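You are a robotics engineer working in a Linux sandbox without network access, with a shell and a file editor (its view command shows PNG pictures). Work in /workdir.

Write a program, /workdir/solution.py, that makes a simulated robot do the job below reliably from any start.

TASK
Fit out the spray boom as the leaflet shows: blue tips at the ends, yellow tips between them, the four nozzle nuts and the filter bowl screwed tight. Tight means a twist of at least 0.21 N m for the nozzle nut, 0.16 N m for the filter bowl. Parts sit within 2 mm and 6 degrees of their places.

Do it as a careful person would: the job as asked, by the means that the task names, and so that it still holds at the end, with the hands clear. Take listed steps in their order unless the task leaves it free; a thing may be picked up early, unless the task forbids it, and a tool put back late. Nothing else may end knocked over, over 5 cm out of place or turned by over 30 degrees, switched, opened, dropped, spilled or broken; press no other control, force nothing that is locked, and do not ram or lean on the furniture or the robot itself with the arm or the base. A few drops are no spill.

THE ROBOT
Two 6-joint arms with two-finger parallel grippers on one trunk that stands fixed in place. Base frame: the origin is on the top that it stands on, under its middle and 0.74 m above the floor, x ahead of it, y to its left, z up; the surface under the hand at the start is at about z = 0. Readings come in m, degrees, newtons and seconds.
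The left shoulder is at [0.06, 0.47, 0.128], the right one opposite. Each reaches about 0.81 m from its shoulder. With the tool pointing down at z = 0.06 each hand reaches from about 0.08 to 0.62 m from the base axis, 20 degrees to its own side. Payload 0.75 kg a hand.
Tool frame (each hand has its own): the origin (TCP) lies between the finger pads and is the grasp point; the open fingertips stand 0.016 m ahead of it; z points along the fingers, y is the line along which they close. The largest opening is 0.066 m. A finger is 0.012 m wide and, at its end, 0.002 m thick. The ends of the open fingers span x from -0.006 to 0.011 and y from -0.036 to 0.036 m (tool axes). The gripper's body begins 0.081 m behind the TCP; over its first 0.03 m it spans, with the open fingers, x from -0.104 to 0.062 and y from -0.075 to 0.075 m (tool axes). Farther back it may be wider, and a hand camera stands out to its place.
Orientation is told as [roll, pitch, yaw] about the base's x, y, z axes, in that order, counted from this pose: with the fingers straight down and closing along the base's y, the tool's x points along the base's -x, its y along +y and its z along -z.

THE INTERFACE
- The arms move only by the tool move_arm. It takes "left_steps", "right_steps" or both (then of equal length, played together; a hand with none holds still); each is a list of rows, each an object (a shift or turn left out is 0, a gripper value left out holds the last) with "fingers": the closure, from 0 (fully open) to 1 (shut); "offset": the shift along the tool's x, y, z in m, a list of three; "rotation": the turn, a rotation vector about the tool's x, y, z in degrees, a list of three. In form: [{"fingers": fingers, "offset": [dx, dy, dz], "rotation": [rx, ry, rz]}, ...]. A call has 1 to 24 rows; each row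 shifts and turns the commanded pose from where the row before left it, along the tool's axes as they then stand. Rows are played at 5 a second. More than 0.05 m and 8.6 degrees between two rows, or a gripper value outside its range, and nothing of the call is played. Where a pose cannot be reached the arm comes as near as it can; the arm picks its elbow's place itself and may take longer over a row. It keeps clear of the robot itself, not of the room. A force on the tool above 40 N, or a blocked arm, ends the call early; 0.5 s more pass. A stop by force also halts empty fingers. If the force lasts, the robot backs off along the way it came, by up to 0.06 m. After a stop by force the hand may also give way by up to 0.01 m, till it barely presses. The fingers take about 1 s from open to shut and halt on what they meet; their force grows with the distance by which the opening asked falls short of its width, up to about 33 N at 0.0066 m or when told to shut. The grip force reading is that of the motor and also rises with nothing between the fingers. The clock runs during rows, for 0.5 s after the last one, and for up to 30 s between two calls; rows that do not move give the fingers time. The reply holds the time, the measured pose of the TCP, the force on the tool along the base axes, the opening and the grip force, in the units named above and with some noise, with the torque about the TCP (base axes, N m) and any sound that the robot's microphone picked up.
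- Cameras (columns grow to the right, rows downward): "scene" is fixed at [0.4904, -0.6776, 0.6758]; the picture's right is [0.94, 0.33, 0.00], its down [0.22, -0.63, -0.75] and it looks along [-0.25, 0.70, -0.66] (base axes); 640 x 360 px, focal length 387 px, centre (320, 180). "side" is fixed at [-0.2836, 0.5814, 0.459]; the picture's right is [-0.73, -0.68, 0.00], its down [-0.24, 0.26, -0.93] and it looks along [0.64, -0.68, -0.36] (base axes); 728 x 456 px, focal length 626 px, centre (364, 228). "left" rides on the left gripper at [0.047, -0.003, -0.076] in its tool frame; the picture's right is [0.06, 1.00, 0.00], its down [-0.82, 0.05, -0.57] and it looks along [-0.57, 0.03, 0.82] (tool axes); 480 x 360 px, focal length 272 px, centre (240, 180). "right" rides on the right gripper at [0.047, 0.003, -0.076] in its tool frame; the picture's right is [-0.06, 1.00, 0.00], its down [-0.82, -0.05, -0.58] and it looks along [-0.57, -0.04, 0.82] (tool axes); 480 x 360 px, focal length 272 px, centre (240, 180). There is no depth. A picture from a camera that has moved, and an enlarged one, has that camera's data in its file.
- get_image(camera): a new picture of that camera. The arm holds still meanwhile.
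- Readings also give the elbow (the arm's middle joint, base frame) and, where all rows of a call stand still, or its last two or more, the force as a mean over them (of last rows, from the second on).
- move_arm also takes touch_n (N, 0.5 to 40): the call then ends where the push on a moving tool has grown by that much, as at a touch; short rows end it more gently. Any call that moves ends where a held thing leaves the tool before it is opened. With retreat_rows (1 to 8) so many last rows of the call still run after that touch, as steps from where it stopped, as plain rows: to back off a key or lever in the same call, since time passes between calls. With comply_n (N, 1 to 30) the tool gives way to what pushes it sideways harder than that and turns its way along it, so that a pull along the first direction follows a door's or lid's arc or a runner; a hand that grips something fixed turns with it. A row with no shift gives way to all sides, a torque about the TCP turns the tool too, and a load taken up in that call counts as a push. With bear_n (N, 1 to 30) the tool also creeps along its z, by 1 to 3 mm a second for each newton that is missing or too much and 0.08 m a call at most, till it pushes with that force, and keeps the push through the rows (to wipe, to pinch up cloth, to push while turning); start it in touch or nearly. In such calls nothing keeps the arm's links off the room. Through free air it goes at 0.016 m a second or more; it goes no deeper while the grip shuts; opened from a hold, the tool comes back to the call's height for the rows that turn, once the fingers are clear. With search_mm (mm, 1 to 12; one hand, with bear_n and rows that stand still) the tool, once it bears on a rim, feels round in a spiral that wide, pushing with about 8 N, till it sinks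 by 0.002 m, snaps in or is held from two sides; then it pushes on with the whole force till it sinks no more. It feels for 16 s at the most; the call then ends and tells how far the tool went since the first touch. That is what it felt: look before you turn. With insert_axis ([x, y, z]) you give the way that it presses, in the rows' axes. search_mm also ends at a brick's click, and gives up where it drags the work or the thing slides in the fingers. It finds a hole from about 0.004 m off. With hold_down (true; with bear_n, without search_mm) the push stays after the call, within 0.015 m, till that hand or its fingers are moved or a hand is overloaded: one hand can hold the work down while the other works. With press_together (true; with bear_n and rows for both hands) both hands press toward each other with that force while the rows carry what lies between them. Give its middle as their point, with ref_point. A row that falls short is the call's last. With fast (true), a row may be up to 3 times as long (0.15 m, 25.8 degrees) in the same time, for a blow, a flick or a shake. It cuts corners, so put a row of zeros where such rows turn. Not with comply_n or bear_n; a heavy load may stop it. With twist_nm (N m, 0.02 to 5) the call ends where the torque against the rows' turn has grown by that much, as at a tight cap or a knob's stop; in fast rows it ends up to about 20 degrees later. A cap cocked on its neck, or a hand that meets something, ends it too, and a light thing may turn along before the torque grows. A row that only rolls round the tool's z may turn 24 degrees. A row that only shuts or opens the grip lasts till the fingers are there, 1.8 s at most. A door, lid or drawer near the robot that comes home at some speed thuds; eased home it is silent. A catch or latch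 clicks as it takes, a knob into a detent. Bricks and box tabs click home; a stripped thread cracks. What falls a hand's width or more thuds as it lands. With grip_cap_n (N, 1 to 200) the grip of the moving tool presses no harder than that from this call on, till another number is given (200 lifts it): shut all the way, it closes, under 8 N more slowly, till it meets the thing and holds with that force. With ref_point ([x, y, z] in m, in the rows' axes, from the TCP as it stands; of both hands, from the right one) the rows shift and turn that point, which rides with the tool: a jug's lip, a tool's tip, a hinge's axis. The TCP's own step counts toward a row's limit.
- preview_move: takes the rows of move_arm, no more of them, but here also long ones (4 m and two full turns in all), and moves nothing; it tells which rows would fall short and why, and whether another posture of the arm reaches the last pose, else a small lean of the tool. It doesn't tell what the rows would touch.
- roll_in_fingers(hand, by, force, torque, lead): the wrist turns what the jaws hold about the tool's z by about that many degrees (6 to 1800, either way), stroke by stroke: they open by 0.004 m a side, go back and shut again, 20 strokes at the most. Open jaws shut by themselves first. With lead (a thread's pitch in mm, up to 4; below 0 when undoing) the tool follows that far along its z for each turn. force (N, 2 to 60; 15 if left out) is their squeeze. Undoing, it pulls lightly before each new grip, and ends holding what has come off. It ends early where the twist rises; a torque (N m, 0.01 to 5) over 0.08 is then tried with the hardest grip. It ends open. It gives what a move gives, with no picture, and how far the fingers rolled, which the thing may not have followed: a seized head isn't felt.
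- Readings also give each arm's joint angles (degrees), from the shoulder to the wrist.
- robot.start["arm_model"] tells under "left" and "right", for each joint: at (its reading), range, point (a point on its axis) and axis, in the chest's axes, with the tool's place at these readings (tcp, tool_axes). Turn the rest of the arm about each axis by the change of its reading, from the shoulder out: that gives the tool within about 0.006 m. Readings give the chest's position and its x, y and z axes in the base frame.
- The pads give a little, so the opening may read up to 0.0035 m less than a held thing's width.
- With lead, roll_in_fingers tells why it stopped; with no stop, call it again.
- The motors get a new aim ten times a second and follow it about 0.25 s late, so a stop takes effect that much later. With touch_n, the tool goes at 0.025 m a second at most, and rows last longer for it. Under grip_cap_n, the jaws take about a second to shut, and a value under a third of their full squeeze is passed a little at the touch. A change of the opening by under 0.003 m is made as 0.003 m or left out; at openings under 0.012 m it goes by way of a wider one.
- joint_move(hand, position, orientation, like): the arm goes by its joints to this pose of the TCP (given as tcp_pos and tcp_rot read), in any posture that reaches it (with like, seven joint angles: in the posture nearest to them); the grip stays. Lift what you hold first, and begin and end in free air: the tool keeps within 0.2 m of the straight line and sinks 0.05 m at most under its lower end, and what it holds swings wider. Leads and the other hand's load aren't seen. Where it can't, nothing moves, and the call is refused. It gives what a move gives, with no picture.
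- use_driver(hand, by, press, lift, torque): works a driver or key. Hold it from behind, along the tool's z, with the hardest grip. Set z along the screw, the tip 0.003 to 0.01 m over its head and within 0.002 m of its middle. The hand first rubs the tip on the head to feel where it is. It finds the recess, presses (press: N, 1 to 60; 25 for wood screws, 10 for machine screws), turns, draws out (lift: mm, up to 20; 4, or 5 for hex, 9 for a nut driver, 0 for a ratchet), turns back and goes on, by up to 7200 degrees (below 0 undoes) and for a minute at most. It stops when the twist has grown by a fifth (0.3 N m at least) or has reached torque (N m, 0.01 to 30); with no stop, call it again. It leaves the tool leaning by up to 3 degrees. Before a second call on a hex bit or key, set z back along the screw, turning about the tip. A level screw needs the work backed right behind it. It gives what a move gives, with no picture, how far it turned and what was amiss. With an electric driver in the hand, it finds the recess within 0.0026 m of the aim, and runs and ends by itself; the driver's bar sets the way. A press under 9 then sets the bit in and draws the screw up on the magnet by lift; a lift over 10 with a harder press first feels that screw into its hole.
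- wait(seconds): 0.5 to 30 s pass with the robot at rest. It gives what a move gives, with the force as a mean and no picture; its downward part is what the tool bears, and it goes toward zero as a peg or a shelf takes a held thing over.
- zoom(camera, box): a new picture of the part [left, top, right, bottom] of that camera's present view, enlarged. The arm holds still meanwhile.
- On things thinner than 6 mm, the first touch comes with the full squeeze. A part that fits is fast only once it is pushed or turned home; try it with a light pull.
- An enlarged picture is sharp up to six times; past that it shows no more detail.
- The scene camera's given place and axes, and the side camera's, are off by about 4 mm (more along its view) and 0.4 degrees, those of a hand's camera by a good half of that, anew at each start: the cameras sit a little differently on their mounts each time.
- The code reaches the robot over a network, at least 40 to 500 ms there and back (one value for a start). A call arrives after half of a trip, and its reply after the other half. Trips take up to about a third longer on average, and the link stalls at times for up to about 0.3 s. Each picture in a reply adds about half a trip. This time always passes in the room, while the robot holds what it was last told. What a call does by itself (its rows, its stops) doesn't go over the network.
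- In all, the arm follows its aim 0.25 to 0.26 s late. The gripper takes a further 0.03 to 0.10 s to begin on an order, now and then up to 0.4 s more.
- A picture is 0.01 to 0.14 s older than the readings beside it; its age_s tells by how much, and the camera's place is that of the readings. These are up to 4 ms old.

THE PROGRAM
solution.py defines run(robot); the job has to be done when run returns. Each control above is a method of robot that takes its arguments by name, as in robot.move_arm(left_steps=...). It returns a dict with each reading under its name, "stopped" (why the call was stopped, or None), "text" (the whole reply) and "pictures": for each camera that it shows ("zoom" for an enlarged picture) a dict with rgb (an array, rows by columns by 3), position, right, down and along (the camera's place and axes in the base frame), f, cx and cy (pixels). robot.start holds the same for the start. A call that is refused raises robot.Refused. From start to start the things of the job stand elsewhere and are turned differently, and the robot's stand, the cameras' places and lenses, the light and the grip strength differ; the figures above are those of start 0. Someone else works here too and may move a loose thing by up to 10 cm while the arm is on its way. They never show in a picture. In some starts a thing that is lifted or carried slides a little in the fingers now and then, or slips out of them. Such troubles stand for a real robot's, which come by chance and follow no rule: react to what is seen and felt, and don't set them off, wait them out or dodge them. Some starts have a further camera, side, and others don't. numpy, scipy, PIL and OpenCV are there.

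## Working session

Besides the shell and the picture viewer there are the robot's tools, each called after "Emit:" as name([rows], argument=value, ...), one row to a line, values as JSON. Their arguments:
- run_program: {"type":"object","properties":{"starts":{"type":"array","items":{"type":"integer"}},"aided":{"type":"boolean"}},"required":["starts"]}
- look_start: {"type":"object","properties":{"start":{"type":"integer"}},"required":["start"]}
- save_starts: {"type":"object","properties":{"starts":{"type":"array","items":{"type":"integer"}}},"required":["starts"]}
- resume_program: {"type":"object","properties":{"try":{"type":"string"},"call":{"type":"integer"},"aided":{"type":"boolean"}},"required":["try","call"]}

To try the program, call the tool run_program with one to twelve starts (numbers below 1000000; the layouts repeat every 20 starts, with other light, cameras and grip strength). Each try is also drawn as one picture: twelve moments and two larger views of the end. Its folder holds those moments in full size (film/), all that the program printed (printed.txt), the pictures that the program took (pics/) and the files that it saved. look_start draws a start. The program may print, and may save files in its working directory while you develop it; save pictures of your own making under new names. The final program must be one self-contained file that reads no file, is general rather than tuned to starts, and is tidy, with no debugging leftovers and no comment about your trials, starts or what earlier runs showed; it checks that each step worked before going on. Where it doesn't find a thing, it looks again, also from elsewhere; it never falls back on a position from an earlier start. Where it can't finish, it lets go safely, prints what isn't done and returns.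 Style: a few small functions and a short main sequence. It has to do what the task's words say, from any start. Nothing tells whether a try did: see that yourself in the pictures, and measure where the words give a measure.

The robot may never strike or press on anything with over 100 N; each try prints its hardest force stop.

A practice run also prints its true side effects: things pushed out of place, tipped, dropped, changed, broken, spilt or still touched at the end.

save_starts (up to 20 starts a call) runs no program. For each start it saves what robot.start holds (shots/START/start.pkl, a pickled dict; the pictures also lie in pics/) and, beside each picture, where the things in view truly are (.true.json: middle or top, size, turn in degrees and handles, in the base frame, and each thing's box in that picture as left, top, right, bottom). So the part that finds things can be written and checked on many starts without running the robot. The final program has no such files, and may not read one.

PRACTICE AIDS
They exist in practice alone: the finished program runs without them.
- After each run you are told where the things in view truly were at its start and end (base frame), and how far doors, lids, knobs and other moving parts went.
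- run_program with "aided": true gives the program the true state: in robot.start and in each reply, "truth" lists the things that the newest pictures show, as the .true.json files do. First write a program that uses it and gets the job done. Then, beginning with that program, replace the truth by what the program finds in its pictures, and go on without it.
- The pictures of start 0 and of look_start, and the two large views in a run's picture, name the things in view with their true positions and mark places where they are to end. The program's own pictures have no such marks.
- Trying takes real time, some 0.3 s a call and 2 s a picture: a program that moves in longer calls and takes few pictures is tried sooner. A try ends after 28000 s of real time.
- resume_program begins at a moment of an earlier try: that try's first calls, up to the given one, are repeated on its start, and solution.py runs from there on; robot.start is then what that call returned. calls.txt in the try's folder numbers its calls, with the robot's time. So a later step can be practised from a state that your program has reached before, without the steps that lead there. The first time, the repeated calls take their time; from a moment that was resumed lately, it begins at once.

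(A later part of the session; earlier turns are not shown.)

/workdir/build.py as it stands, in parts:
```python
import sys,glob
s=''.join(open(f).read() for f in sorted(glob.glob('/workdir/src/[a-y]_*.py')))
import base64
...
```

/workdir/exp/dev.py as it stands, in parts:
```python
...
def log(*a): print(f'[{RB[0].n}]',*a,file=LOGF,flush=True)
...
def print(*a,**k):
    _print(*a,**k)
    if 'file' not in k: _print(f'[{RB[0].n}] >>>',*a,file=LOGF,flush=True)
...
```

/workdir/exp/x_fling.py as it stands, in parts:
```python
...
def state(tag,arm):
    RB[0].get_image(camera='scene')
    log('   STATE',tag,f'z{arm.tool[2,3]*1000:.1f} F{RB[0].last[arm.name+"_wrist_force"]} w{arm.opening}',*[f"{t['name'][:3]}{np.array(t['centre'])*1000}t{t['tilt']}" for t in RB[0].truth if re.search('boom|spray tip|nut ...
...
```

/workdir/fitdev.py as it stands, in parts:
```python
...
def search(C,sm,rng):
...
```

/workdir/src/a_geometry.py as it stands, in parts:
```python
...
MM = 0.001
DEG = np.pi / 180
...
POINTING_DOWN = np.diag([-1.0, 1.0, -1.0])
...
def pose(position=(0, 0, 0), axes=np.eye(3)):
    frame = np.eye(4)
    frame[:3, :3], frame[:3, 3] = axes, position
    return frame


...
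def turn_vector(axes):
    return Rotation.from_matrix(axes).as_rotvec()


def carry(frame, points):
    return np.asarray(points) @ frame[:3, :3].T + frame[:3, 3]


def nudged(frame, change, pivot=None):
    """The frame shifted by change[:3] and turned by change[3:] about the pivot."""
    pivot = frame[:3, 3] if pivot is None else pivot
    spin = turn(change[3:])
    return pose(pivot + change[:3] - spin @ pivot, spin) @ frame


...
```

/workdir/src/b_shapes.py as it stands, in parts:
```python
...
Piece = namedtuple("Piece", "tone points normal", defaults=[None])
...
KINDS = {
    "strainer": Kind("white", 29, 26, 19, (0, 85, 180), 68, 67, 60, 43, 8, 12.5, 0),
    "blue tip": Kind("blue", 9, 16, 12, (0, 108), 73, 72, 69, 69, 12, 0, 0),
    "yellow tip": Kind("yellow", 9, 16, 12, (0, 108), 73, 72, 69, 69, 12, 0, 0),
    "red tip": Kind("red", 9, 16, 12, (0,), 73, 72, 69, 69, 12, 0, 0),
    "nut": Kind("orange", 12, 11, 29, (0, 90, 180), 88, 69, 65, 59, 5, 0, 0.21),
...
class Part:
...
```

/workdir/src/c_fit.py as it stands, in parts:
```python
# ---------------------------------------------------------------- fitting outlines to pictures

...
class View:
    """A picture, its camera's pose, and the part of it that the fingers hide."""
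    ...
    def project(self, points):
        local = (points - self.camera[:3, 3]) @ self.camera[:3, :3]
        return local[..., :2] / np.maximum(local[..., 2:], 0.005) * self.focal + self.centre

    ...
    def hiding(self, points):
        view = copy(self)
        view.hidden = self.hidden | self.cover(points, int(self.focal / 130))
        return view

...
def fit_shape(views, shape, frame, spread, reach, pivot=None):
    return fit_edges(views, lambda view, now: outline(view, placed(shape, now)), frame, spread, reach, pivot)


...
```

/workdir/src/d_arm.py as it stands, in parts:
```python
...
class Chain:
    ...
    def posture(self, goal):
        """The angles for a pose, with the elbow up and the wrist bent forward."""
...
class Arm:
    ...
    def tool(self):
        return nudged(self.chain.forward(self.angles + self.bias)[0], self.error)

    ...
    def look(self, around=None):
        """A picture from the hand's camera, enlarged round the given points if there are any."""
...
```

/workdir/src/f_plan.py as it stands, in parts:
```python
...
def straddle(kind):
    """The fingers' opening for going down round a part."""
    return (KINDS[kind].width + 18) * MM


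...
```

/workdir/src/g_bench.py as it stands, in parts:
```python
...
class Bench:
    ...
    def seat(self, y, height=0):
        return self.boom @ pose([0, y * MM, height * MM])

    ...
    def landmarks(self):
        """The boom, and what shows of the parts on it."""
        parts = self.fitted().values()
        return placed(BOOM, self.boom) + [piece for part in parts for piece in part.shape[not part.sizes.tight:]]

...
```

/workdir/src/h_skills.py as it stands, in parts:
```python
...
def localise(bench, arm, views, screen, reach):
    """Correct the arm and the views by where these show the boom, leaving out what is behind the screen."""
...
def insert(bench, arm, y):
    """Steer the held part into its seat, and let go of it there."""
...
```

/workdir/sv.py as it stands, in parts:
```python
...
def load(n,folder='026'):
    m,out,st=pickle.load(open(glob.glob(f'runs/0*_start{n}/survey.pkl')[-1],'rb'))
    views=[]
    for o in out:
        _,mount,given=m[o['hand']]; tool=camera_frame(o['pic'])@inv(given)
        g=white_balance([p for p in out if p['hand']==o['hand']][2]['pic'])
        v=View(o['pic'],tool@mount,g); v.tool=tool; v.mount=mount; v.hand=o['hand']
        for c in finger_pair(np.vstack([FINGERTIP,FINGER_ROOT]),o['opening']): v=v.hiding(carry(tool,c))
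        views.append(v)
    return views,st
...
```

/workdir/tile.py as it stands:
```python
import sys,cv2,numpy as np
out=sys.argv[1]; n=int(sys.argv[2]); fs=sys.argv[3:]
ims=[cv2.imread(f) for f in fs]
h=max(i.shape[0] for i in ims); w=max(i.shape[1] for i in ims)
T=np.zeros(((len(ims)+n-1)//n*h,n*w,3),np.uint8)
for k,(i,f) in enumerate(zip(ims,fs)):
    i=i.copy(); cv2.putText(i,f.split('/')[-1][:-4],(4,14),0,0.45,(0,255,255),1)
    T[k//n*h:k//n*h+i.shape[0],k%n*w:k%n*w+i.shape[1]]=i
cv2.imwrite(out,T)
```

Emit:
resume_program(try="029_start228", call=697, aided=true)

```text
start 228: the program ran to its end; ended at 1285 s after 229 calls; force stops 0; side effects: none; picture: runs/031_start228/film.png
truly, at the start (base frame, m): tip strainer middle [0.212, 0.297, 0.015], turned 116.0 degrees; blue spray tip middle [0.307, -0.352, 0.016], turned -68.0 degrees; tip strainer middle [0.394, 0.253, 0.015], turned 97.0 degrees; yellow spray tip middle [0.271, -0.263, 0.016], turned -68.0 degrees; tip strainer middle [0.334, -0.142, 0.015], turned -105.0 degrees; yellow spray tip middle [0.329, -0.291, 0.016], turned -66.0 degrees; tip strainer middle [0.39, -0.115, 0.015], turned 127.0 degrees; blue spray tip middle [0.311, -0.246, 0.016], turned -70.0 degrees; line filter middle [0.272, -0.001, 0.021], turned 119.0 degrees; nozzle nut middle [0.427, 0.175, 0.01], turned -95.0 degrees; nozzle nut middle [0.36, 0.151, 0.01], turned -105.0 degrees; nozzle nut middle [0.343, 0.085, 0.01], turned -105.0 degrees; nozzle nut middle [0.308, -0.072, 0.01], turned -108.0 degrees; filter bowl middle [0.247, -0.064, 0.025], turned -73.0 degrees; strainer board middle [0.26, 0.14, 0.007], turned -90.0 degrees; red spray tip middle [0.289, -0.307, 0.016], turned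 -67.0 degrees
truly, at the end (base frame, m): tip strainer middle [0.156, 0.01, 0.058], turned -169.0 degrees; blue spray tip middle [0.155, -0.23, 0.079], turned -97.0 degrees; yellow spray tip middle [0.155, -0.11, 0.079], turned -57.0 degrees; yellow spray tip middle [0.155, 0.01, 0.079], turned -84.0 degrees; blue spray tip middle [0.156, 0.13, 0.079], turned -85.0 degrees; line filter middle [0.272, -0.001, 0.021], turned 119.0 degrees; nozzle nut middle [0.155, 0.01, 0.075], turned -152.0 degrees; nozzle nut middle [0.155, 0.13, 0.075], turned -148.0 degrees; nozzle nut middle [0.155, -0.11, 0.075], turned -105.0 degrees; nozzle nut middle [0.155, -0.23, 0.075], turned -128.0 degrees; filter bowl middle [0.247, -0.064, 0.025], turned -73.0 degrees; red spray tip middle [0.347, -0.335, 0.016], turned -68.0 degrees; red spray tip middle [0.289, -0.307, 0.016], turned -67.0 degrees; tip board middle [0.309, -0.299, 0.005], turned -68.0 degrees; screw tin middle [0.463, 0.464, 0.032], turned -87.0 degrees; spray boom bench stock tray middle [0.5, 0.46, 0.023], turned -92.0 degrees
The boom is fitted out.
```

```bash
cd /workdir && grep "STATE\|to 72\|thud\|>>>" $(ls -d runs/* | tail -1)/log.txt | cut -c1-300 | head -30
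```

```text
[746]    sink 96.5->71.5 (to 72.0) off [-0.2  0. ] F 5.2->4.9 lim 4 bend 0.4 steps 17 0/-1/-0
[747]    STATE before z91.0 F[-0.2, 1.6, 4.9] w0.0274 blu[ 155. -229.   79.]t1 yel[ 156. -109.   79.]t0 yel[156.  10.  79.]t1 blu[155. 129.  79.]t1 noz[ 154. -228.   85.]t2 spr[170. -50.  39.]t0
[750]    STATE after z90.6 F[-0.9, -0.5, 3.3] w0.0415 blu[ 156. -230.   79.]t1 yel[ 156. -109.   79.]t0 yel[156.  10.  79.]t1 blu[155. 129.  79.]t1 noz[ 155. -230.   75.]t0 spr[170. -50.  39.]t0
[795]    sink 95.9->72.6 (to 72.0) off [-0.4 -0.6] F 5.8->5.6 lim 4 bend 5.1 steps 12 -0/-0/-1
[796]    STATE before z93.3 F[0.2, -0.9, 5.6] w0.0275 blu[ 156. -230.   79.]t1 yel[ 156. -109.   79.]t0 yel[156.  10.  79.]t1 blu[155. 129.  79.]t1 noz[155. 128.  86.]t1 noz[ 155. -230.   75.]t0 spr[170. -50.  39.]t0
[799]    STATE after z92.9 F[-0.6, 2.0, -1.2] w0.0415 blu[ 156. -230.   79.]t1 yel[ 156. -109.   79.]t0 yel[156.  10.  79.]t1 blu[156. 130.  79.]t1 noz[155. 130.  75.]t0 noz[ 155. -230.   75.]t0 spr[170. -50.  39.]t0
[872]    sink 96.7->71.4 (to 72.0) off [-0.5 -0.2] F 5.3->5.0 lim 4 bend 8.2 steps 13 -0/-0/-0
[873]    STATE before z98.9 F[0.3, 1.5, 5.0] w0.0275 blu[ 156. -230.   79.]t1 yel[ 156. -109.   79.]t0 yel[156.  10.  79.]t1 blu[156. 130.  79.]t1 noz[155. 130.  75.]t0 noz[ 155. -110.   81.]t1 noz[ 155. -230.   75.]t0 spr[170. -50.  39.]t0
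[876]    STATE after z98.7 F[-0.2, 0.9, -2.6] w0.0417 blu[ 155. -230.   79.]t1 yel[ 155. -110.   79.]t0 yel[156.  10.  79.]t1 blu[156. 130.  79.]t1 noz[155. 130.  75.]t0 noz[ 155. -110.   75.]t0 noz[ 155. -230.   75.]t0 spr[170. -50.  39.]t0
[920]    sink 99.7->72.4 (to 72.0) off [0.1 0.1] F 4.7->4.7 lim 4 bend -0.3 steps 14 0/1/1
[921]    STATE before z91.9 F[0.3, -2.1, 4.7] w0.0279 blu[ 155. -230.   79.]t1 yel[ 155. -110.   79.]t0 yel[156.  10.  79.]t1 blu[156. 130.  79.]t1 noz[155.   8.  84.]t1 noz[155. 130.  75.]t0 noz[ 155. -110.   75.]t0 noz[ 155. -230.   75.]t0 spr[170. -50.  39.]t0
[923]    STATE after z90.6 F[0.7, -2.7, 4.0] w0.0418 blu[ 155. -230.   79.]t1 yel[ 155. -110.   79.]t0 yel[155.  10.  79.]t1 blu[156. 130.  79.]t1 noz[155.  10.  75.]t0 noz[155. 130.  75.]t0 noz[ 155. -110.   75.]t0 noz[ 155. -230.   75.]t0 spr[170. -50.  39.]t0
[926] >>> The boom is fitted out.
```

```bash
cd /workdir && sed -n 33,64p runs/029_start228/log.txt | cut -c1-200; echo; sed -n 70,84p runs/029_start223/log.txt | cut -c1-200; echo; grep -n -B12 -m1 ">>>" runs/029_start222/log.txt | cut -c1-200; echo;  grep -B9 -m2 "strainer is not\|strainer does not" runs/029_start229/log.txt | cut -c1-200
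```

```text
[64]    fit localise [0.1 1.1 1.2] [-0.3  0.2 -0.1] 0.83 129 d3
[70]    sink 83.6->76.2 (to 77.0) off [ 0.2 -0.2] F 5.3->6.2 lim 6 bend 0.1 steps 5 1/1/1
[72]    hold [-0.7 -0.4 35.1] axis [0.5 0.7] refit [ 0.1 -0.   0.3] [-0.9  0.1] 0.86/103 0.90/110 w17.0 d4 est [ 156.9 -235.5   76.2] 0.2 truth [ 155. -230.] foot 76 tilt 1
[72]    fit localise [-0.1  0.5  0.8] [-0.1 -0.1 -0. ] 0.71 139 d5 d6
[72]    offset [ 0.5 -0.1 75.4] tilt 0.3
[83]    sink 75.4->63.2 (to 56.0) off [ 0.2 -0.2] F 6.2->13.7 lim 8 bend 4.0 steps 11 1/1/1
[85]    hold [-1.1 -0.5 35.5] axis [0.8 1.1] refit [-0.5 -0.1  0.4] [0.3 0.3] 0.80/96 0.94/114 w17.0 d7 est [ 157.2 -235.5   62.6] 0.3 truth [ 155. -230.] foot 63 tilt 1
[85]    fit localise [-1.6  0.3  0.5] [-0.3  0.  -0.7] 0.70 104 d8 d9
[85]    offset [ 2.3  0.2 62. ] tilt 0.0
[88]    fit localise [ 1.7  0.3 -0.7] [0.2 0.1 0.5] 0.30 62 d10
[88] >>> Setback: the boom is not where it was
[99]    sink 15.9->3.2 (to -8.7) off [0.1 0.8] F 4.6->9.6 lim 5 bend 1.2 steps 7 0/0/1
[129] survey 16 blue tip 313,-353 0.86; blue tip 315,-247 0.86; bowl 246,-67 0.80; filter 268,-3 0.65; nut 306,-72 0.94; nut 345,90 0.93; nut 357,148 0.92; nut 423,173 0.91; red tip 294,-309 0.86; red
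[129] ===== put strainer -180 clock 244.3
[133]    fit localise [0.4 1.  0.3] [-0.3  0.3 -0.1] 0.83 73 d11
[134]    fit localise [-0.1 -0.   0.4] [-0.1  0.  -0. ] 0.80 109 d12 d13
[134]   height strainer [-0.5 -0.3 43.6] 0.45 share 0.00 False d14 truth [ 331. -137.] foot 0 tilt 0
[134]  plan strainer right 0.1 [ 331.9 -137.4   26.6] tilt 0 merit 0.90 0/0/0
[138]  plan strainer right 0.0 [ 334.1 -139.9   26.6] tilt 0 merit 0.87 0/0/0
[142]    fit pick [-0.8 -0.4  1.4] [0. 0. 0.] 0.95 138 d15 [ 333.3 -140.2    2. ] truth [ 331. -137.] foot 0 tilt 0
[144]    fit pick [ 0.2 -0.2  0.2] [0. 0. 0.] 0.88 134 d16 [ 333.4 -140.4    2.1] truth [ 331. -137.] foot 0 tilt 0
[149]    sink 46.8->38.0 (to 38.1) off [-0.3  0.5] F 4.2->4.7 lim 6 bend -0.7 steps 4 0/-0/-0
[152]    hold [-0.4 -0.1 35.4] axis [-0.1 -0.1] refit [ 0.1 -0.1 -0.4] [0.7 0.5] 0.82/108 0.88/114 w16.8 d17 est [ 334.3 -139.3   32.9] 0.1 truth [ 332. -136.] foot 31 tilt 1
[156]    fit localise [ 2.1 -0.5 -1.5] [0.4 0.2 0.6] 0.80 121 d18
[162]    sink 83.9->76.1 (to 77.0) off [-0. -0.] F 5.8->5.0 lim 6 bend -0.4 steps 5 -0/0/-0
[164]    hold [-0.4 -0.1 35.4] axis [-0.1 -0.1] refit [ 0.3 -0.  -0.4] [0.3 0.5] 0.83/99 0.87/103 w16.7 d19 est [ 156.5 -235.6   76.1] 0.4 truth [ 155. -229.] foot 77 tilt 1
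[164]    fit localise [-0.7 -0.5  0.4] [ 0.2 -0.2  0.2] 0.73 142 d20 d21
[164]    offset [ 0.7  0.5 75.7] tilt 0.6
[173]    sink 75.7->64.8 (to 56.0) off [-0.3  0. ] F 5.0->13.0 lim 8 bend 1.8 steps 9 -0/0/-0
[175]    hold [-0.4 -0.1 35.4] axis [-0.1 -0.1] refit [ 0.1 -0.  -0.3] [0.5 0.5] 0.83/99 0.87/104 w16.7 d22 est [ 156.5 -235.5   64.5] 0.6 truth [ 155. -229.] foot 66 tilt 1
[175]    fit localise [-1.2  0.2  0.5] [-0.3  0.1 -0.7] 0.78 99 d23 d24
[175]    offset [ 1.3  0.3 64. ] tilt 0.5

[207]    fit localise [ 0.5 -0.2  2. ] [0.3 0.3 0.2] 0.77 119 d28
[212]    sink 84.6->76.7 (to 77.0) off [0.7 0. ] F 5.2->5.8 lim 6 bend 0.1 steps 4 -0/0/-1
[214]    hold [ 0.1  0.1 34.8] axis [ 0.2 -0.4] refit [-0.  -0.1  0.2] [-0.4  0.8] 0.75/92 0.81/101 w17.7 d29 est [153.8 125.1  76.3] 0.2 truth [156. 131.] foot 77 tilt 1
[214]    fit localise [-0.3  0.   0.3] [ 0.1 -0.2 -0.1] 0.74 150 d30 d31
[214]    offset [ 1.   0.3 75.9] tilt 0.2
[222]    sink 75.9->63.7 (to 56.0) off [-0.1 -0.3] F 5.8->13.2 lim 8 bend 3.9 steps 8 0/0/-1
[224]    hold [ 0.1  0.1 34.8] axis [ 0.2 -0.4] refit [-0.8  0.2  0.6] [0.9 0.3] 0.74/92 0.83/102 w17.7 d32 est [153.3 124.6  63. ] 0.3 truth [155. 130.] foot 64 tilt 1
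[224]    fit localise [-1.6  0.   1.1] [0.1 0.1 0.8] 0.74 93 d33 d34
[224]    offset [ 1.9 -0.2 61.9] tilt 0.4
[227]    fit localise [ 1.  -2.2  0.5] [ 0.9  0.1 -0.8] 0.35 64 d35
[232]    sink 84.3->76.0 (to 77.0) off [1.3 1.8] F 2.7->4.8 lim 6 bend -0.3 steps 4 0/0/0
[234]    hold [-0.7  0.2 35.5] axis [ 1.7 -0.4] refit [-0.7  0.2  0.7] [1.5 0. ] 0.35/43 0.68/83 w18.0 d36 est [155.  126.8  74.8] 1.7 truth [156. 129.] foot 77 tilt 3
[234]    fit localise [-0.1 -0.   1.6] [-0.1  0.3  0.5] 0.26 51 d37 d38
[234] >>> Setback: the boom is not where it was
[250]    sink 15.6->-1.6 (to -9.7) off [-0.1 -3.1] F 6.0->11.0 lim 5 bend -0.1 steps 12 -0/2/-1

31-[56]    sink 47.0->38.4 (to 38.3) off [ 0.2 -0. ] F 5.5->4.7 lim 6 bend -0.6 steps 4 0/0/0
32-[59]    hold [-0.9 -0.2 33.5] axis [4.1 0.7] refit [-1.  -0.2 -1.2] [3.8 0.8] 0.27/35 0.48/59 w16.5 d2 est [284.1 -51.3  32.8] 4.1 truth [276. -48.] foot 29 tilt 3
33-[63]    fit localise [-3.4 -0.9  1.8] [ 0.1 -0.1  0.2] 0.69 103 d3
34-[73]    sink 87.4->76.8 (to 77.0) off [-0.4 -0.9] F 1.5->4.5 lim 6 bend 2.7 steps 9 0/4/2
35-[75]    hold [-0.9 -0.2 33.5] axis [4.1 0.7] refit [ 0.4 -0.1 -0.4] [-2.2  1. ] 0.43/50 0.27/32 w16.5 d4 est [ 114.8 -231.3   76.4] 0.9 truth [ 106. -232.] foot 74 tilt 7
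36-[75]    fit localise [-0.6  0.6  0.8] [-0.3 -0.3 -0. ] 0.68 127 d5 d6
37-[75]    offset [ 0.3 -1.4 75.6] tilt 1.2
38-[87]    sink 75.6->63.2 (to 56.0) off [0.4 0.3] F 4.5->15.2 lim 8 bend 7.6 steps 12 0/4/2
39-[89]    hold [-1.7  0.1 33.6] axis [-0.3  0.1] refit [-0.8  0.2  0.2] [-4.4 -0.6] 0.37/43 0.67/80 w16.5 d7 est [ 116.2 -230.    62.7] 4.8 truth [ 107. -230.] foot 61 tilt 7
40-[89]    fit localise [-2.7 -0.2  1. ] [-0.1 -0.4 -0.9] 0.73 131 d8 d9
41-[89]    offset [ 3.6  0.6 61.7] tilt 5.2
42-[92]    fit localise [ 2.4  1.4 -0.5] [-0.9  0.5  0.5] 0.26 52 d10
43:[92] >>> Setback: the boom is not where it was

[250]    offset [ 1.3 -0.1 77.7] tilt 0.1
[257]    sink 77.7->67.1 (to 56.0) off [ 0.  -0.1] F 5.2->12.9 lim 8 bend 3.2 steps 7 -0/2/-2
[259]    hold [-2.1  0.5 35.2] axis [ 1.9 -1.6] refit [-0.1  0.4 -0.2] [ 0.8 -0.7] 0.51/62 0.59/70 w16.6 d44 est [144.7 -60.7  67.2] 0.1 truth [155. -58.] foot 66 tilt 8
[259]    fit localise [-0.  -0.4 -0.1] [0.1 0.1 0. ] 0.60 213 d45 d46
[259]    offset [ 0.1 -0.  67.3] tilt 0.2
[261] ===== secure strainer -60 clock 396.9
[263]    fit localise [-0.   0.7  0.6] [-0.2 -0.1  0. ] 0.73 256 d47
[264]    fit localise [ 0.1 -0.1  0.1] [ 0.1  0.1 -0. ] 0.65 313 d48 d49
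[264]   height strainer [-0.   0.1 48.9] 0.21 share 1.00 False d50 truth [155. -63.] foot 60 tilt 16
[264] >>> Setback: the strainer is not on its place
--
[394]    fit localise [-0.   0.4 -0.2] [-0.1 -0.2  0. ] 0.69 294 d79
[396]    sink 86.2->86.1 (to 77.0) off [-0.1  1.1] F 10.9->16.3 lim 6 bend 1.9 steps 1 -0/2/1
[398]    hold [-4.5 -0.2 36. ] axis [1.7 0.6] refit [ 0.2 -0.3  0. ] [-0.6  0.7] 0.61/73 0.60/73 w16.6 d80 est [144.8 -59.6  86. ] 0.6 truth [154. -60.] foot 86 tilt 6
[398]    fit localise [-0.1 -0.3  0.1] [ 0.1  0.1 -0. ] 0.58 336 d81 d82
[398]    offset [ 0.2  1.  85.9] tilt 0.6
[401]    sink 85.9->85.6 (to 56.0) off [0.  1.7] F 16.3->18.4 lim 8 bend 7.6 steps 3 -0/2/2
[403]    hold [-4.5 -0.2 36. ] axis [1.7 0.6] refit [ 0.4 -0.3 -0.5] [-0.3  0.7] 0.57/68 0.61/73 w16.6 d83 est [145.  -58.9  85.7] 1.1 truth [154. -61.] foot 86 tilt 6
[403]    fit localise [-0.  0.  0.] [ 0.1 -0.  -0. ] 0.57 327 d84 d85
[403]    offset [ 0.3  1.3 85.6] tilt 1.1
[404] >>> Setback: the strainer does not go into its place
```

```bash
cd /workdir && grep -n "hold" runs/029_start229/log.txt | sed -n 1,16p | cut -c1-190; python3 tile.py v/a.png 3 runs/029_start222/d002.jpg runs/029_start222/d004.jpg runs/029_start222/d007.jpg runs/029_start229/d039.jpg runs/029_start229/d044.jpg runs/029_start229/d080.jpg
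```

```text
32:[61]    hold [-0.7  0.2 34.7] axis [ 0.7 -0.8] refit [-0.4  0.3 -0.7] [ 0.6 -0.9] 0.40/54 0.80/106 w17.8 d2 est [ 222.5 -150.2   36. ] 1.3 truth [ 234. -149.] foot 31 tilt 1
35:[76]    hold [-0.7  0.2 34.7] axis [ 0.7 -0.8] refit [ 0.1 -0.  -0.1] [-0.1 -0. ] 0.90/111 0.91/112 w17.8 d4 est [ 144.2 -182.1   75.8] 0.1 truth [ 155. -182.] foot 76 tilt 1
53:[141]    hold [-1.4 -0.1 34. ] axis [0.2 0.7] refit [-0.   0.3 -0.1] [0.3 0.6] 0.57/77 0.92/123 w17.4 d17 est [283.7 363.6  37.1] 1.4 truth [292. 363.] foot 33 tilt 1
56:[152]    hold [-1.4 -0.1 34. ] axis [0.2 0.7] refit [ 0.1 -0.  -0.2] [-0.1  0.1] 0.80/98 0.77/94 w17.4 d19 est [145.8 179.7  76.6] 0.3 truth [154. 180.] foot 77 tilt 0
74:[217]    hold [ 0.3  1.  33.8] axis [ 0.6 -2.3] refit [-0.2 -0.  -0.6] [ 0.7 -2.5] 0.36/48 0.89/119 w17.4 d32 est [323.1  -0.7  27.9] 2.4 truth [333.  -2.] foot 28 tilt 2
77:[228]    hold [ 0.3  1.  33.8] axis [ 0.6 -2.3] refit [0.  0.  0.4] [-0.7 -0.4] 0.89/108 0.89/110 w17.4 d34 est [144.8 -60.6  75.8] 0.1 truth [155. -60.] foot 75 tilt 1
81:[241]    hold [-2.1  0.5 35.2] axis [ 1.9 -1.6] refit [-2.5 -0.5  1.3] [1.3 0.7] 0.10/12 0.76/91 w16.6 d37 est [146.8 -59.7  60.6] 1.3 truth [156. -59.] foot 61 tilt 2
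86:[250]    hold [-2.1  0.5 35.2] axis [ 1.9 -1.6] refit [-0.   0.2 -0. ] [ 0.4 -0.4] 0.51/61 0.58/69 w16.6 d41 est [145.8 -60.5  77.3] 0.1 truth [156. -58.] foot 76 tilt 8
90:[259]    hold [-2.1  0.5 35.2] axis [ 1.9 -1.6] refit [-0.1  0.4 -0.2] [ 0.8 -0.7] 0.51/62 0.59/70 w16.6 d44 est [144.7 -60.7  67.2] 0.1 truth [155. -58.] foot 66 tilt 8
108:[324]    hold [-4.8 -0.2 34.4] axis [10.5  0.7] refit [ 0.3 -0.2 -0.2] [0.4 0.5] 0.60/75 0.77/95 w17.0 d57 est [ 89.2 292.4  31.7] 1.2 truth [ 97. 292.] foot 33 tilt 1
116:[362]    hold [-1.6  1.  35.5] axis [ 0.6 -2.1] refit [-0.5  0.4 -0.4] [ 0.4 -1.7] 0.36/47 0.87/117 w17.4 d60 est [270.6   0.6  29.9] 2.0 truth [282.   0.] foot 29 tilt 2
120:[370]    hold [-3.   0.4 36. ] axis [ 0.  -0.5] refit [-1.4 -0.6  0.5] [-0.6  1.5] 0.08/10 0.80/97 w16.6 d62 est [146.7 -56.4  89.3] 0.3 truth [158. -56.] foot 90 tilt 1
125:[377]    hold [-4.4  0.2 36.7] axis [ 0.9 -0.1] refit [-1.4 -0.2  0.7] [0.9 0.4] 0.39/48 0.64/78 w16.6 d66 est [146.3 -59.3  86.8] 1.3 truth [156. -59.] foot 87 tilt 5
129:[380]    hold [-4.4  0.2 36.7] axis [ 0.9 -0.1] refit [-0.5 -0.1  0.2] [0.6 0.3] 0.62/77 0.65/80 w16.6 d69 est [146.8 -58.1  85.9] 1.5 truth [156. -59.] foot 87 tilt 4
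134:[388]    hold [-4.4  0.2 36.7] axis [ 0.9 -0.1] refit [-0.4 -0.3 -0.2] [0.8 0.6] 0.59/73 0.62/74 w16.6 d73 est [145.3 -59.4  85.5] 0.5 truth [155. -60.] foot 86 tilt 6
138:[391]    hold [-4.5 -0.2 36. ] axis [1.7 0.6] refit [-0.1 -0.4 -0.7] [0.8 0.7] 0.48/59 0.60/73 w16.6 d76 est [145.5 -58.9  85.8] 0.9 truth [155. -60.] foot 86 tilt 6
```

View /workdir/v/a.png

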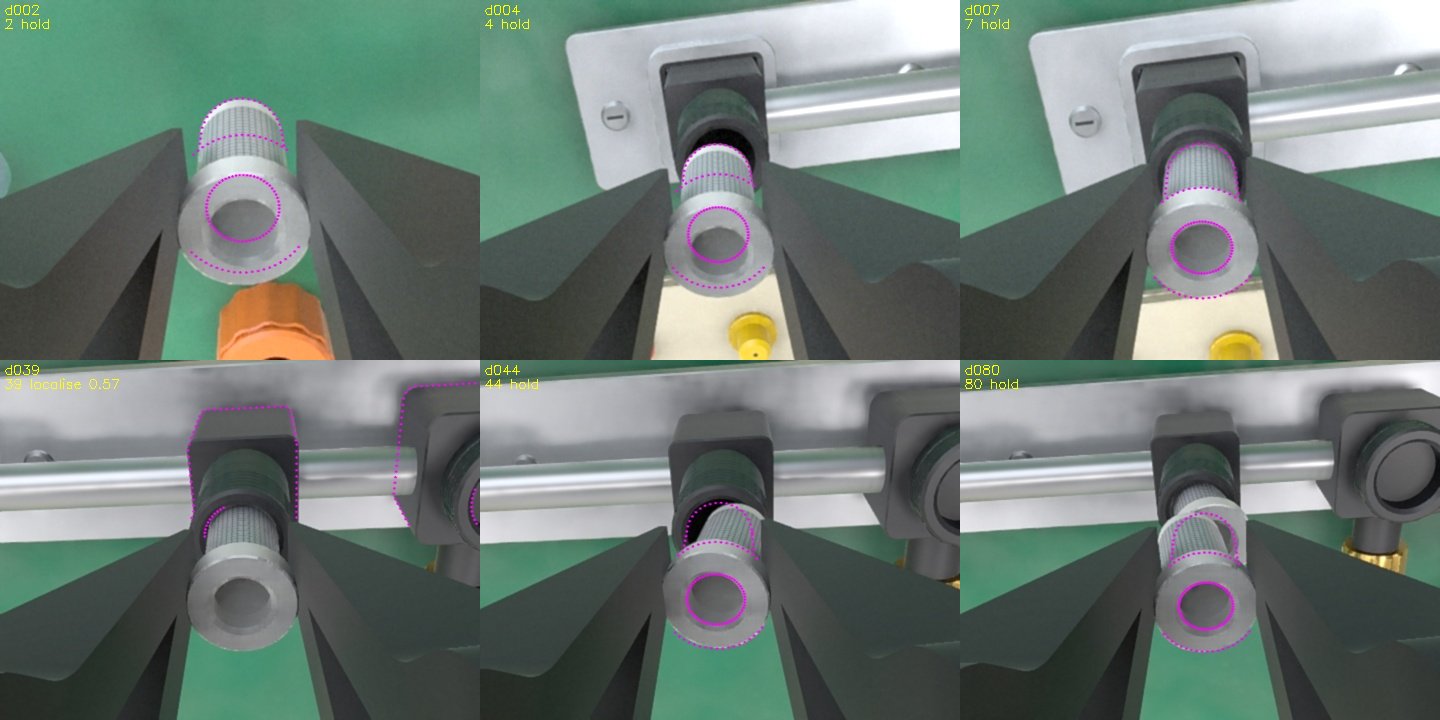

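```bash
cd /workdir && cat > st1.py <<'EOF'
import re,glob,sys
import numpy as np
to=sys.argv[1]
for f in sorted(glob.glob('runs/02[89]_*/log.txt')):
    L=open(f).read().splitlines(); out=[]
    for i,l in enumerate(L):
        m=re.search(r'sink ([-\d.]+)->([-\d.]+) \(to %s'%to,l)
        if m and 'lim '+sys.argv[2]+' ' in l:
            h=re.search(r'foot (-?\d+) tilt (\d+)',L[i+1]) if 'hold' in L[i+1] else None
            o=re.search(r'offset \[(.*?)\]',L[i+3]) if h and i+3<len(L) else None
            if o:
                v=np.array(o[1].split(),float); out.append(f'{m[2]}>{v[2]:.0f}/T{h[1]}t{h[2]} o{np.hypot(*v[:2]):.1f}')
            else: out.append(m[2])
    print(f[9:17],' | '.join(out))
EOF
python3 st1.py 56 8; python3 st1.py 65 12;  python3 st1.py 43 15;  python3 st1.py 44 5
```

```text
start200 
start207 
start214 
start220 61.5 | 63.2>63/T64t2 o1.0
start221 64.0>64/T66t2 o1.0 | 60.7 | 66.1>66/T66t1 o0.9
start222 63.2>62/T61t7 o3.6 | 65.7>65/T66t1 o2.0 | 64.4>64/T66t1 o1.2 | 60.7
start223 62.1>61/T63t1 o2.4 | 59.6 | 63.7>62/T64t1 o1.9 | 63.7>64/T66t2 o1.3 | 62.3>62/T62t1 o0.2 | 66.6>66/T66t0 o0.9
start224 60.7 | 60.3 | 64.6>64/T63t1 o0.4 | 63.7>64/T64t0 o1.0
start225 60.3 | 59.5 | 63.0>63/T62t0 o0.6 | 62.9>63/T62t1 o0.7
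start226 65.3>63/T64t1 o2.2 | 65.5>64/T65t2 o1.9 | 62.8>63/T64t1 o0.7 | 59.9 | 62.0 | 63.2>62/T62t1 o1.5
start228 63.2>62/T63t1 o2.3 | 64.8>64/T66t1 o1.3 | 59.7 | 66.2>66/T65t2 o0.7 | 66.9>67/T66t1 o0.9
start229 60.3 | 59.4 | 62.0>60/T61t2 o2.6 | 67.1>67/T66t8 o0.1 | 86.2>86/T87t4 o2.8 | 84.9>86/T86t6 o1.7 | 85.6>86/T86t6 o1.3 | 60.8
start230 65.7>65/T66t1 o1.9 | 65.1>65/T66t1 o1.0 | 60.2 | 62.6>62/T62t0 o0.7 | 64.3>64/T64t1 o0.6
start231 60.8 | 60.8 | 65.8>66/T66t0 o1.2 | 63.9>63/T63t1 o0.7
start232 61.0 | 61.0 | 62.1>62/T62t0 o0.8 | 64.0>64/T64t0 o0.7
start200 
start207 67.3 | 66.4 | 68.7 | 68.5
start214 66.1 | 64.7 | 68.8 | 69.5
start220 
start221 
start222 
start223 66.3 | 67.3 | 68.8 | 68.9 | 66.1 | 65.6 | 73.1>71/T67t31 o1.6 | 69.6
start224 66.5 | 66.5 | 68.2 | 69.3
start225 66.3 | 65.7 | 69.1 | 69.0
start226 66.9 | 66.5 | 69.0 | 68.7
start228 66.8 | 66.5 | 69.0 | 69.8
start229 66.9 | 66.7 | 68.5 | 68.9
start230 66.8 | 66.5 | 68.9 | 69.0
start231 66.5 | 65.9 | 67.9 | 68.9
start232 66.8 | 66.1 | 67.9 | 69.6
start200 
start207 47.1
start214 45.1
start220 
start221 
start222 
start223 
start224 47.0
start225 44.4
start226 44.6
start228 
start229 44.9
start230 44.7
start231 44.6
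start232 
start200 
start207 
start214 46.9
start220 
start221 
start222 
start223 
start224 46.9
start225 51.0>51/T50t0 o1.0
start226 51.6>51/T50t1 o0.2
start228 
start229 50.7>51/T50t1 o0.6
start230 
start231 50.5>51/T50t0 o0.5
start232 
```

```bash
cd /workdir && cat > rec.py <<'EOF'
"""offline access to a recorded dev run"""
import re,glob,json,pickle,cv2,numpy as np,os
def lib():
    g={}; exec(''.join(open(f).read() for f in sorted(glob.glob('/workdir/src/[a-y]_*.py'))),g); return g
class Run:
    def __init__(s,d,G):
        s.d,s.G=d,G; s.log=open(d+'/log.txt').read().splitlines()
        calls=[l.split() for l in open(d+'/calls.txt') if l[0].isdigit()]
        pc=[int(c[0]) for c in calls if c[3] in('zoom','get_image')]
        fs=sorted([f for f in glob.glob(d+'/pics/*.png') if not os.path.basename(f).startswith('000')],key=lambda f:int(os.path.basename(f).split('_')[0]))
        s.pic=dict(zip(pc,fs)); s.n=(len(pc),len(fs))
        s.cks=sorted(int(re.search(r'ck(\d+)',f)[1]) for f in glob.glob(d+'/ck*.pkl'))
    def picture(s,call):
        f=s.pic[call]; j=json.load(open(f[:-4]+'.json')); j['rgb']=cv2.imread(f)[:,:,::-1].copy(); return j
    def bench(s,call):
        G=s.G; c=[k for k in s.cks if k<=call]; c=c[-1] if c else s.cks[0]
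        n,d=pickle.load(open(f'{s.d}/ck{c}.pkl','rb')); b=G['Bench'].__new__(G['Bench']); b.__dict__.update(d); b.arms=[]
        b.loose=[G['Part'](**p) for p in d['loose']]
        for x in d['arms']:
            a=G['Arm'].__new__(G['Arm']); a.__dict__.update(x); a.chain=G['Chain'].__new__(G['Chain']); a.chain.__dict__.update(x['chain']); b.arms.append(a)
        return b
    def view(s,call,arm,opening):
        p=s.picture(call)
        class R:
            def get_image(_,camera): return {'pictures':{camera:p}}
        arm.robot=R(); arm.opening=opening
        arm.angles=arm.chain.posture(s.G['camera_frame'](p)@np.linalg.inv(arm.given_mount))
        return arm.look()
    def side(s,call):
        l=None
        for x in s.log:
            m=re.match(r'\[(\d+)\]  plan .*?(left|right)',x)
            if m and int(m[1])<=call: l=m[2]
        return int(l=='right')
def show(G,view,shapes,txt=''):
    im=(255*(np.clip(view.rgb[:,:,::-1],0,255)/255.)**.7).astype(np.uint8).copy()
    for sh in shapes:
        for u in view.project(G['outline'](view,sh)[0]): cv2.circle(im,tuple(np.round((u-.5)*16).astype(int)),11,(255,0,255),-1,cv2.LINE_AA,4)
    cv2.putText(im,txt,(4,28),0,.45,(0,255,255),1); return im
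EOF
python3 - <<'EOF'
import sys; sys.path.insert(0,'/workdir')
from rec import *
G=lib(); r=Run('/workdir/runs/029_start222',G); print(r.n, list(r.pic.items())[20:23]); p=r.picture(59); print({k:v for k,v in p.items() if k!='rgb'})
EOF
grep -n "fit localise" runs/029_start220/log.txt | cut -c1-100 | head -20;  grep -n "fit localise" runs/029_start232/log.txt | awk '{print}' | cut -c1-100 | sed -n '28,40p'
```

```text
(181, 181) [(74, '/workdir/runs/029_start222/pics/092_right.png'), (75, '/workdir/runs/029_start222/pics/093_zoom.png'), (88, '/workdir/runs/029_start222/pics/107_right.png')]
{'position': [0.2285, -0.0472, 0.1371], 'right': [0.0009, 0.9996, -0.0271], 'down': [0.8001, 0.0155, 0.5996], 'along': [0.5999, -0.0222, -0.7998], 'f': 688.9, 'cx': 243.8, 'cy': 281.4, 'age_s': 0.02}
40:[98]    fit localise [-1.3  1.4  1.8] [-0.3  0.5 -0.4] 0.72 115 d6
43:[105]    fit localise [ 0.6 -0.2 -0. ] [0.1 0.3 0.2] 0.72 147 d8 d9
47:[121]    fit localise [-1.8  0.5  0.3] [-0.4 -0.6 -0.6] 0.76 91 d10
48:[122]    fit localise [-0.1  0.3  0.3] [-0.2 -0.  -0.1] 0.75 124 d11 d12
51:[151]    fit localise [ 0.  -0.3 -0.1] [0.2 0.  0.1] 0.78 80 d14
52:[152]    fit localise [-0.3  0.2  0.4] [-0.2  0.1 -0.2] 0.77 118 d15 d16
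61:[174]    fit localise [ 2.6 -2.   2.7] [1.1 0.6 0.3] 0.80 131 d21
64:[182]    fit localise [ 0.7 -0.   0.8] [-0.1  0.6  0.2] 0.77 135 d23 d24
66:[185]    fit localise [-0.6 -0.5 -0.4] [-0.1 -0.7 -0.2] 0.85 164 d25
69:[190]    fit localise [-0.1  0.4  0.7] [-0.3  0.7  0.2] 0.81 154 d27 d28
73:[200]    fit localise [-0.4 -0.4 -0.4] [ 0.2 -0.2  0.1] 0.76 91 d30 d31
76:[204]    fit localise [-0.4 -0.5 -0.5] [ 0.2 -0.7  0. ] 0.86 96 d32
77:[205]    fit localise [-0.2 -0.1  0.4] [ 0.1 -0.   0.1] 0.80 127 d33 d34
80:[234]    fit localise [ 0.3 -0.2 -0.4] [-0.1 -0.1 -0. ] 0.86 82 d36
81:[235]    fit localise [-0.2 -0.1  0.5] [0.1 0.1 0.1] 0.79 114 d37 d38
97:[294]    fit localise [ 0.8 -1.2  1.4] [ 1.  -0.1 -1.9] 0.29 124 d46
102:[341]    fit localise [-0.2 -0.7  1.5] [ 0.6 -0.3 -1. ] 0.15 50 d47
106:[371]    fit localise [-0.8 -1.2  0.5] [ 0.9  0.1 -1.6] 0.22 72 d48
110:[402]    fit localise [ 0.8 -1.   1.3] [ 1.  -0.1 -2. ] 0.31 97 d49
111:[403]    fit localise [0.2 0.1 0.1] [-0.  0.  0.] 0.25 106 d50 d51
135:[494]    fit localise [0.8 0.6 1.9] [ 0.1 -0.  -0.7] 0.34 28 d73
136:[495]    fit localise [-0.4  0.2  1. ] [-0.2  0.  -0.2] 0.34 59 d74 d75
144:[519]    fit localise [ 7.7 -0.3 -0.1] [-0.1  1.   0.1] 0.76 116 d80
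147:[527]    fit localise [-0.3  0.3  1.2] [-0.   0.7 -0.3] 0.78 171 d82 d83
151:[544]    fit localise [-0.   0.  -1.2] [-0.2 -0.6  0. ] 0.76 90 d84
152:[545]    fit localise [0.3 0.1 0.9] [-0.2  0.4 -0.1] 0.71 127 d85 d86
169:[601]    fit localise [-2.3 -1.   3. ] [0.6 1.3 0.8] 0.85 161 d94
172:[608]    fit localise [-0.3 -0.3 -0.4] [0.3 0.4 0.2] 0.84 191 d96 d97
176:[624]    fit localise [-0.5 -1.3  1.8] [ 0.7 -0.5  0.1] 0.81 79 d98
177:[625]    fit localise [0.2 0.1 0.3] [0.  0.3 0.1] 0.82 135 d99 d100
186:[649]    fit localise [-5.6  0.3 -2.1] [ 0.5 -0.6  0.2] 0.58 227 d105
189:[656]    fit localise [-1.1  0.   1.4] [0.1 0.1 0.3] 0.59 272 d107 d108
193:[670]    fit localise [-0.3 -0.7 -0.2] [ 0.5 -0.5  0.1] 0.63 188 d109
```

```bash
cd /workdir && cat > tl.py <<'EOF'
import sys,time; from rec import *
G=lib(); globals().update({k:v for k,v in G.items() if not k.startswith('__') and k not in('show',)})
np.set_printoptions(linewidth=200,suppress=True,precision=1)
def cases(d):
    r=Run(d,G); held=None; step=None
    for l in r.log:
        m=re.match(r'\[(\d+)\] (.*)',l)
        if not m: continue
        c,t=int(m[1]),m[2]
        h=re.match(r'===== (\w+) (.*?) (-?\d+) clock',t)
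        if h: step=(h[2],int(h[3])); held=None
        h=re.search(r'hold \[(.*?)\] axis.* w([\d.]+)',t)
        if h: held=(np.array(h[1].split(),float)*MM,float(h[2])*MM)
        h=re.search(r'fit localise.* ([\d.]+) (\d+) d\d+$',t)
        if h and c in r.pic:
            b=r.bench(c); arm=b.arms['right' in r.pic[c]]; kind,y=step
            v=r.view(c,arm,held[1] if held else straddle(kind))
            if held: screen=Part(kind,arm.tool@pose(held[0],POINTING_DOWN)).points
            else: screen=np.vstack([Part(kind,b.seat(y,z)).points for z in(KINDS[kind].home,KINDS[kind].guided)])
            yield dict(name=f'{d[-3:]}:{c}',view=v.hiding(screen),shape=b.landmarks(),pivot=arm.tool[:3,3],old=float(h[1]),y=y,kind=kind)
if __name__=='__main__':
    C=[]
    for d in sorted(glob.glob('runs/029_*')):
        cs=list(cases(d)); bad=[c for c in cs if c['old']<.45][:4]; good=[c for c in cs if c['old']>=.45][::7][:6]
        for c in bad+good:
            v=c['view']; C.append(dict(c,view=dict(v.__dict__,rgb=v.rgb.astype(np.float16),tones={}),shape=[tuple(p) for p in c['shape']]))
    pickle.dump(C,open('loc_cases.pkl','wb')); print(len(C))
EOF
python3 tl.py && cat > tl2.py <<'EOF'
from tl import *
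C=pickle.load(open('loc_cases.pkl','rb'))
for c in C:
    v=View.__new__(View); v.__dict__.update(c['view']); v.rgb=v.rgb.astype(np.float32); c['view']=v; c['shape']=[Piece(*p) for p in c['shape']]
def search(views,shape,frame,spread,reach,pivot,k=1.2,rounds=3,axes=6):
    best=fit_shape(views,shape,frame,spread,reach,pivot); n=1
    for _ in range(rounds):
        starts=[s*k*sp*e for sp,e in list(zip(spread,np.eye(6)))[:axes] if sp for s in(-1,1)]
        new=max((fit_shape(views,shape,nudged(best.frame,s,pivot),spread,reach,pivot) for s in starts),key=lambda f:f.count); n+=len(starts)
        if new.count<1.1*best.count: break
        best=new
    return max(best,new,key=lambda f:f.count),n
if __name__=='__main__':
  for c in C:
    t=time.time(); R=7*MM; a=([c['view']],c['shape'],np.eye(4),[R]*3+[3*R]*3,R,c['pivot'])
    f0=fit_shape(*a); t=time.time()-t; f,n=search(*a)
    if f0.score<.5 or f.count>1.15*f0.count: print(c['name'],c['kind'],c['y'],c['old'],f'{f0.score:.2f}/{f0.count} -> {f.score:.2f}/{f.count} n{n} t{t:.2f}',(carry(f.frame,c['pivot'])-c['pivot'])*1000,turn_vector(f.frame[:3,:3])/DEG)
    c['best']=f
  pickle.dump([(c['best'].frame,c['best'].score,c['best'].count) for c in C],open('loc_best.pkl','wb'))
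EOF
time python3 tl2.py
```

```text
72
220:294 strainer -60 0.29 0.30/125 -> 0.70/282 n25 t0.04 [ 7.6 -0.9  1. ] [1.  0.3 1. ]
220:341 strainer -60 0.15 0.15/48 -> 0.67/207 n25 t0.04 [ 6.6 -1.6  0.4] [ 1.3 -0.4  1. ]
220:371 strainer -60 0.22 0.22/72 -> 0.64/223 n25 t0.04 [ 7.  -1.7  0.4] [ 1.3 -0.2  1. ]
220:402 strainer -60 0.31 0.32/98 -> 0.68/206 n37 t0.04 [ 6.9 -1.6  0.6] [ 1.4 -0.2  1.1]
221:303 strainer -60 0.43 0.43/171 -> 0.69/271 n25 t0.04 [ 5.3 -1.3 -2.7] [1.6 0.1 1.3]
222:92 strainer -180 0.26 0.28/58 -> 0.33/71 n25 t0.03 [-1.6  0.9 -1.9] [-1.4  0.3 -0.2]
222:353 strainer -60 0.2 0.21/84 -> 0.72/258 n25 t0.04 [11.5 -0.2 -1.2] [0.7 0.2 1. ]
222:401 strainer -60 0.18 0.18/62 -> 0.73/219 n25 t0.04 [11.4 -1.  -1.3] [ 1.2 -0.3  1.1]
222:433 strainer -60 0.2 0.20/66 -> 0.73/199 n25 t0.05 [11.5 -0.9 -1.3] [ 1.2 -0.2  1.1]
223:88 strainer -180 0.3 0.28/59 -> 0.29/61 n13 t0.03 [ 2.9  3.2 -0.1] [-1.3  1.1 -0.6]
223:227 strainer 180 0.35 0.39/73 -> 0.40/77 n13 t0.03 [-0.1 -3.   2.2] [ 2.   0.3 -0.1]
223:772 yellow tip 60 0.47 0.48/139 -> 0.61/197 n25 t0.07 [-0.5  2.1 -5.7] [-2.  -2.5 -1.1]
228:88 strainer -180 0.3 0.27/57 -> 0.38/77 n37 t0.03 [ 6.1  4.1 -0.4] [-1.7  3.1 -0.2]
230:688 yellow tip 60 0.64 0.64/195 -> 0.71/227 n25 t0.07 [-1.4  1.3 -3.8] [-1.8 -1.2 -0.9]
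232:447 blue tip -180 0.22 0.22/34 -> 0.81/112 n25 t0.04 [8.2 0.3 2.5] [ 0.   1.1 -0.8]
232:494 blue tip -180 0.34 0.34/28 -> 0.80/92 n25 t0.03 [6.5 1.2 5.5] [-0.7  0.9 -1.1]
232:738 nut -180 0.2 0.19/35 -> 0.68/110 n25 t0.06 [6.6 2.4 6.1] [-1.5  0.2 -1. ]
232:784 nut -180 0.18 0.18/12 -> 0.82/49 n25 t0.05 [7.1 0.9 0.4] [ 0.1 -0.1 -0.5]
real	1m0.992s
user	1m1.022s
sys	0m0.132s
```

```bash
cd /workdir && cat > tl3.py <<'EOF'
from tl2 import *
B=pickle.load(open('loc_best.pkl','rb')); rng=np.random.default_rng(0); R=7*MM
var={'k1.2 r3 a6':(1.2,3,6),'k1.2 r3 a3':(1.2,3,3),'k1.6 r3 a3':(1.6,3,3),'k1.0 r4 a3':(1.,4,3),'k2 r3 a3':(2,3,3)}
res={k:[] for k in var}
for c,(F,sc,cnt) in list(zip(C,B))[int(sys.argv[1])::2]:
    if sc<.5: continue
    p=carry(F,c['pivot'])
    for _ in range(2):
        e=rng.normal(size=6)*np.r_[8*MM,6*MM,4*MM,DEG,DEG,DEG]; F0=nudged(F,e,p)
        for k,a in var.items():
            f,n=search([c['view']],c['shape'],F0,[R]*3+[3*R]*3,R,p,*a)
            res[k].append((norm(e[:3])*1000,norm((carry(f.frame,c['pivot'])-p)[:2])*1000,f.score,f.score/sc,n))
for k,v in res.items():
    v=np.array(v); ok=v[:,1]<3
    print(k,len(v),'ok',ok.sum(),'n',v[:,4].mean().round(),'min ok score',v[ok,2].min().round(2),'bad (err0,err,score)',[(round(a),round(b),round(s,2)) for a,b,s in v[~ok,:3].tolist()])
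EOF
export OMP_NUM_THREADS=1; (python3 tl3.py 0 > v/o0.txt & python3 tl3.py 1 > v/o1.txt; wait); cat v/o0.txt v/o1.txt
```

```text
k1.2 r3 a6 70 ok 64 n 27.0 min ok score 0.58 bad (err0,err,score) [(19, 14, 0.3), (11, 7, 0.55), (20, 9, 0.32), (23, 37, 0.2), (17, 24, 0.17), (18, 21, 0.39)]
k1.2 r3 a3 70 ok 65 n 14.0 min ok score 0.33 bad (err0,err,score) [(19, 13, 0.25), (11, 8, 0.51), (23, 37, 0.22), (17, 24, 0.17), (18, 21, 0.38)]
k1.6 r3 a3 70 ok 62 n 13.0 min ok score 0.43 bad (err0,err,score) [(11, 20, 0.3), (20, 9, 0.32), (8, 6, 0.4), (23, 6, 0.52), (8, 5, 0.61), (8, 4, 0.63), (9, 4, 0.34), (17, 20, 0.17)]
k1.0 r4 a3 70 ok 62 n 14.0 min ok score 0.57 bad (err0,err,score) [(19, 19, 0.2), (18, 8, 0.22), (12, 5, 0.54), (20, 24, 0.18), (14, 18, 0.22), (23, 36, 0.18), (17, 22, 0.19), (18, 21, 0.39)]
k2 r3 a3 70 ok 54 n 13.0 min ok score 0.22 bad (err0,err,score) [(7, 4, 0.31), (8, 5, 0.61), (10, 4, 0.38), (11, 13, 0.25), (10, 14, 0.26), (20, 7, 0.24), (7, 18, 0.21), (23, 6, 0.48), (8, 5, 0.58), (11, 3, 0.39), (13, 4, 0.38), (9, 4, 0.34), (12, 5, 0.35), (17, 32, 0.16), (11, 7, 0.2), (3, 3, 0.5)]
k1.2 r3 a6 66 ok 64 n 26.0 min ok score 0.42 bad (err0,err,score) [(19, 20, 0.21), (20, 21, 0.23)]
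k1.2 r3 a3 66 ok 63 n 13.0 min ok score 0.49 bad (err0,err,score) [(19, 21, 0.17), (12, 11, 0.26), (20, 20, 0.22)]
k1.6 r3 a3 66 ok 64 n 14.0 min ok score 0.4 bad (err0,err,score) [(12, 5, 0.38), (23, 35, 0.16)]
k1.0 r4 a3 66 ok 61 n 14.0 min ok score 0.51 bad (err0,err,score) [(19, 21, 0.19), (18, 10, 0.32), (20, 19, 0.19), (7, 7, 0.32), (23, 19, 0.13)]
k2 r3 a3 66 ok 57 n 13.0 min ok score 0.3 bad (err0,err,score) [(7, 3, 0.36), (8, 6, 0.44), (12, 7, 0.32), (8, 5, 0.38), (14, 10, 0.2), (11, 4, 0.5), (8, 5, 0.53), (9, 7, 0.3), (8, 4, 0.35)]
```

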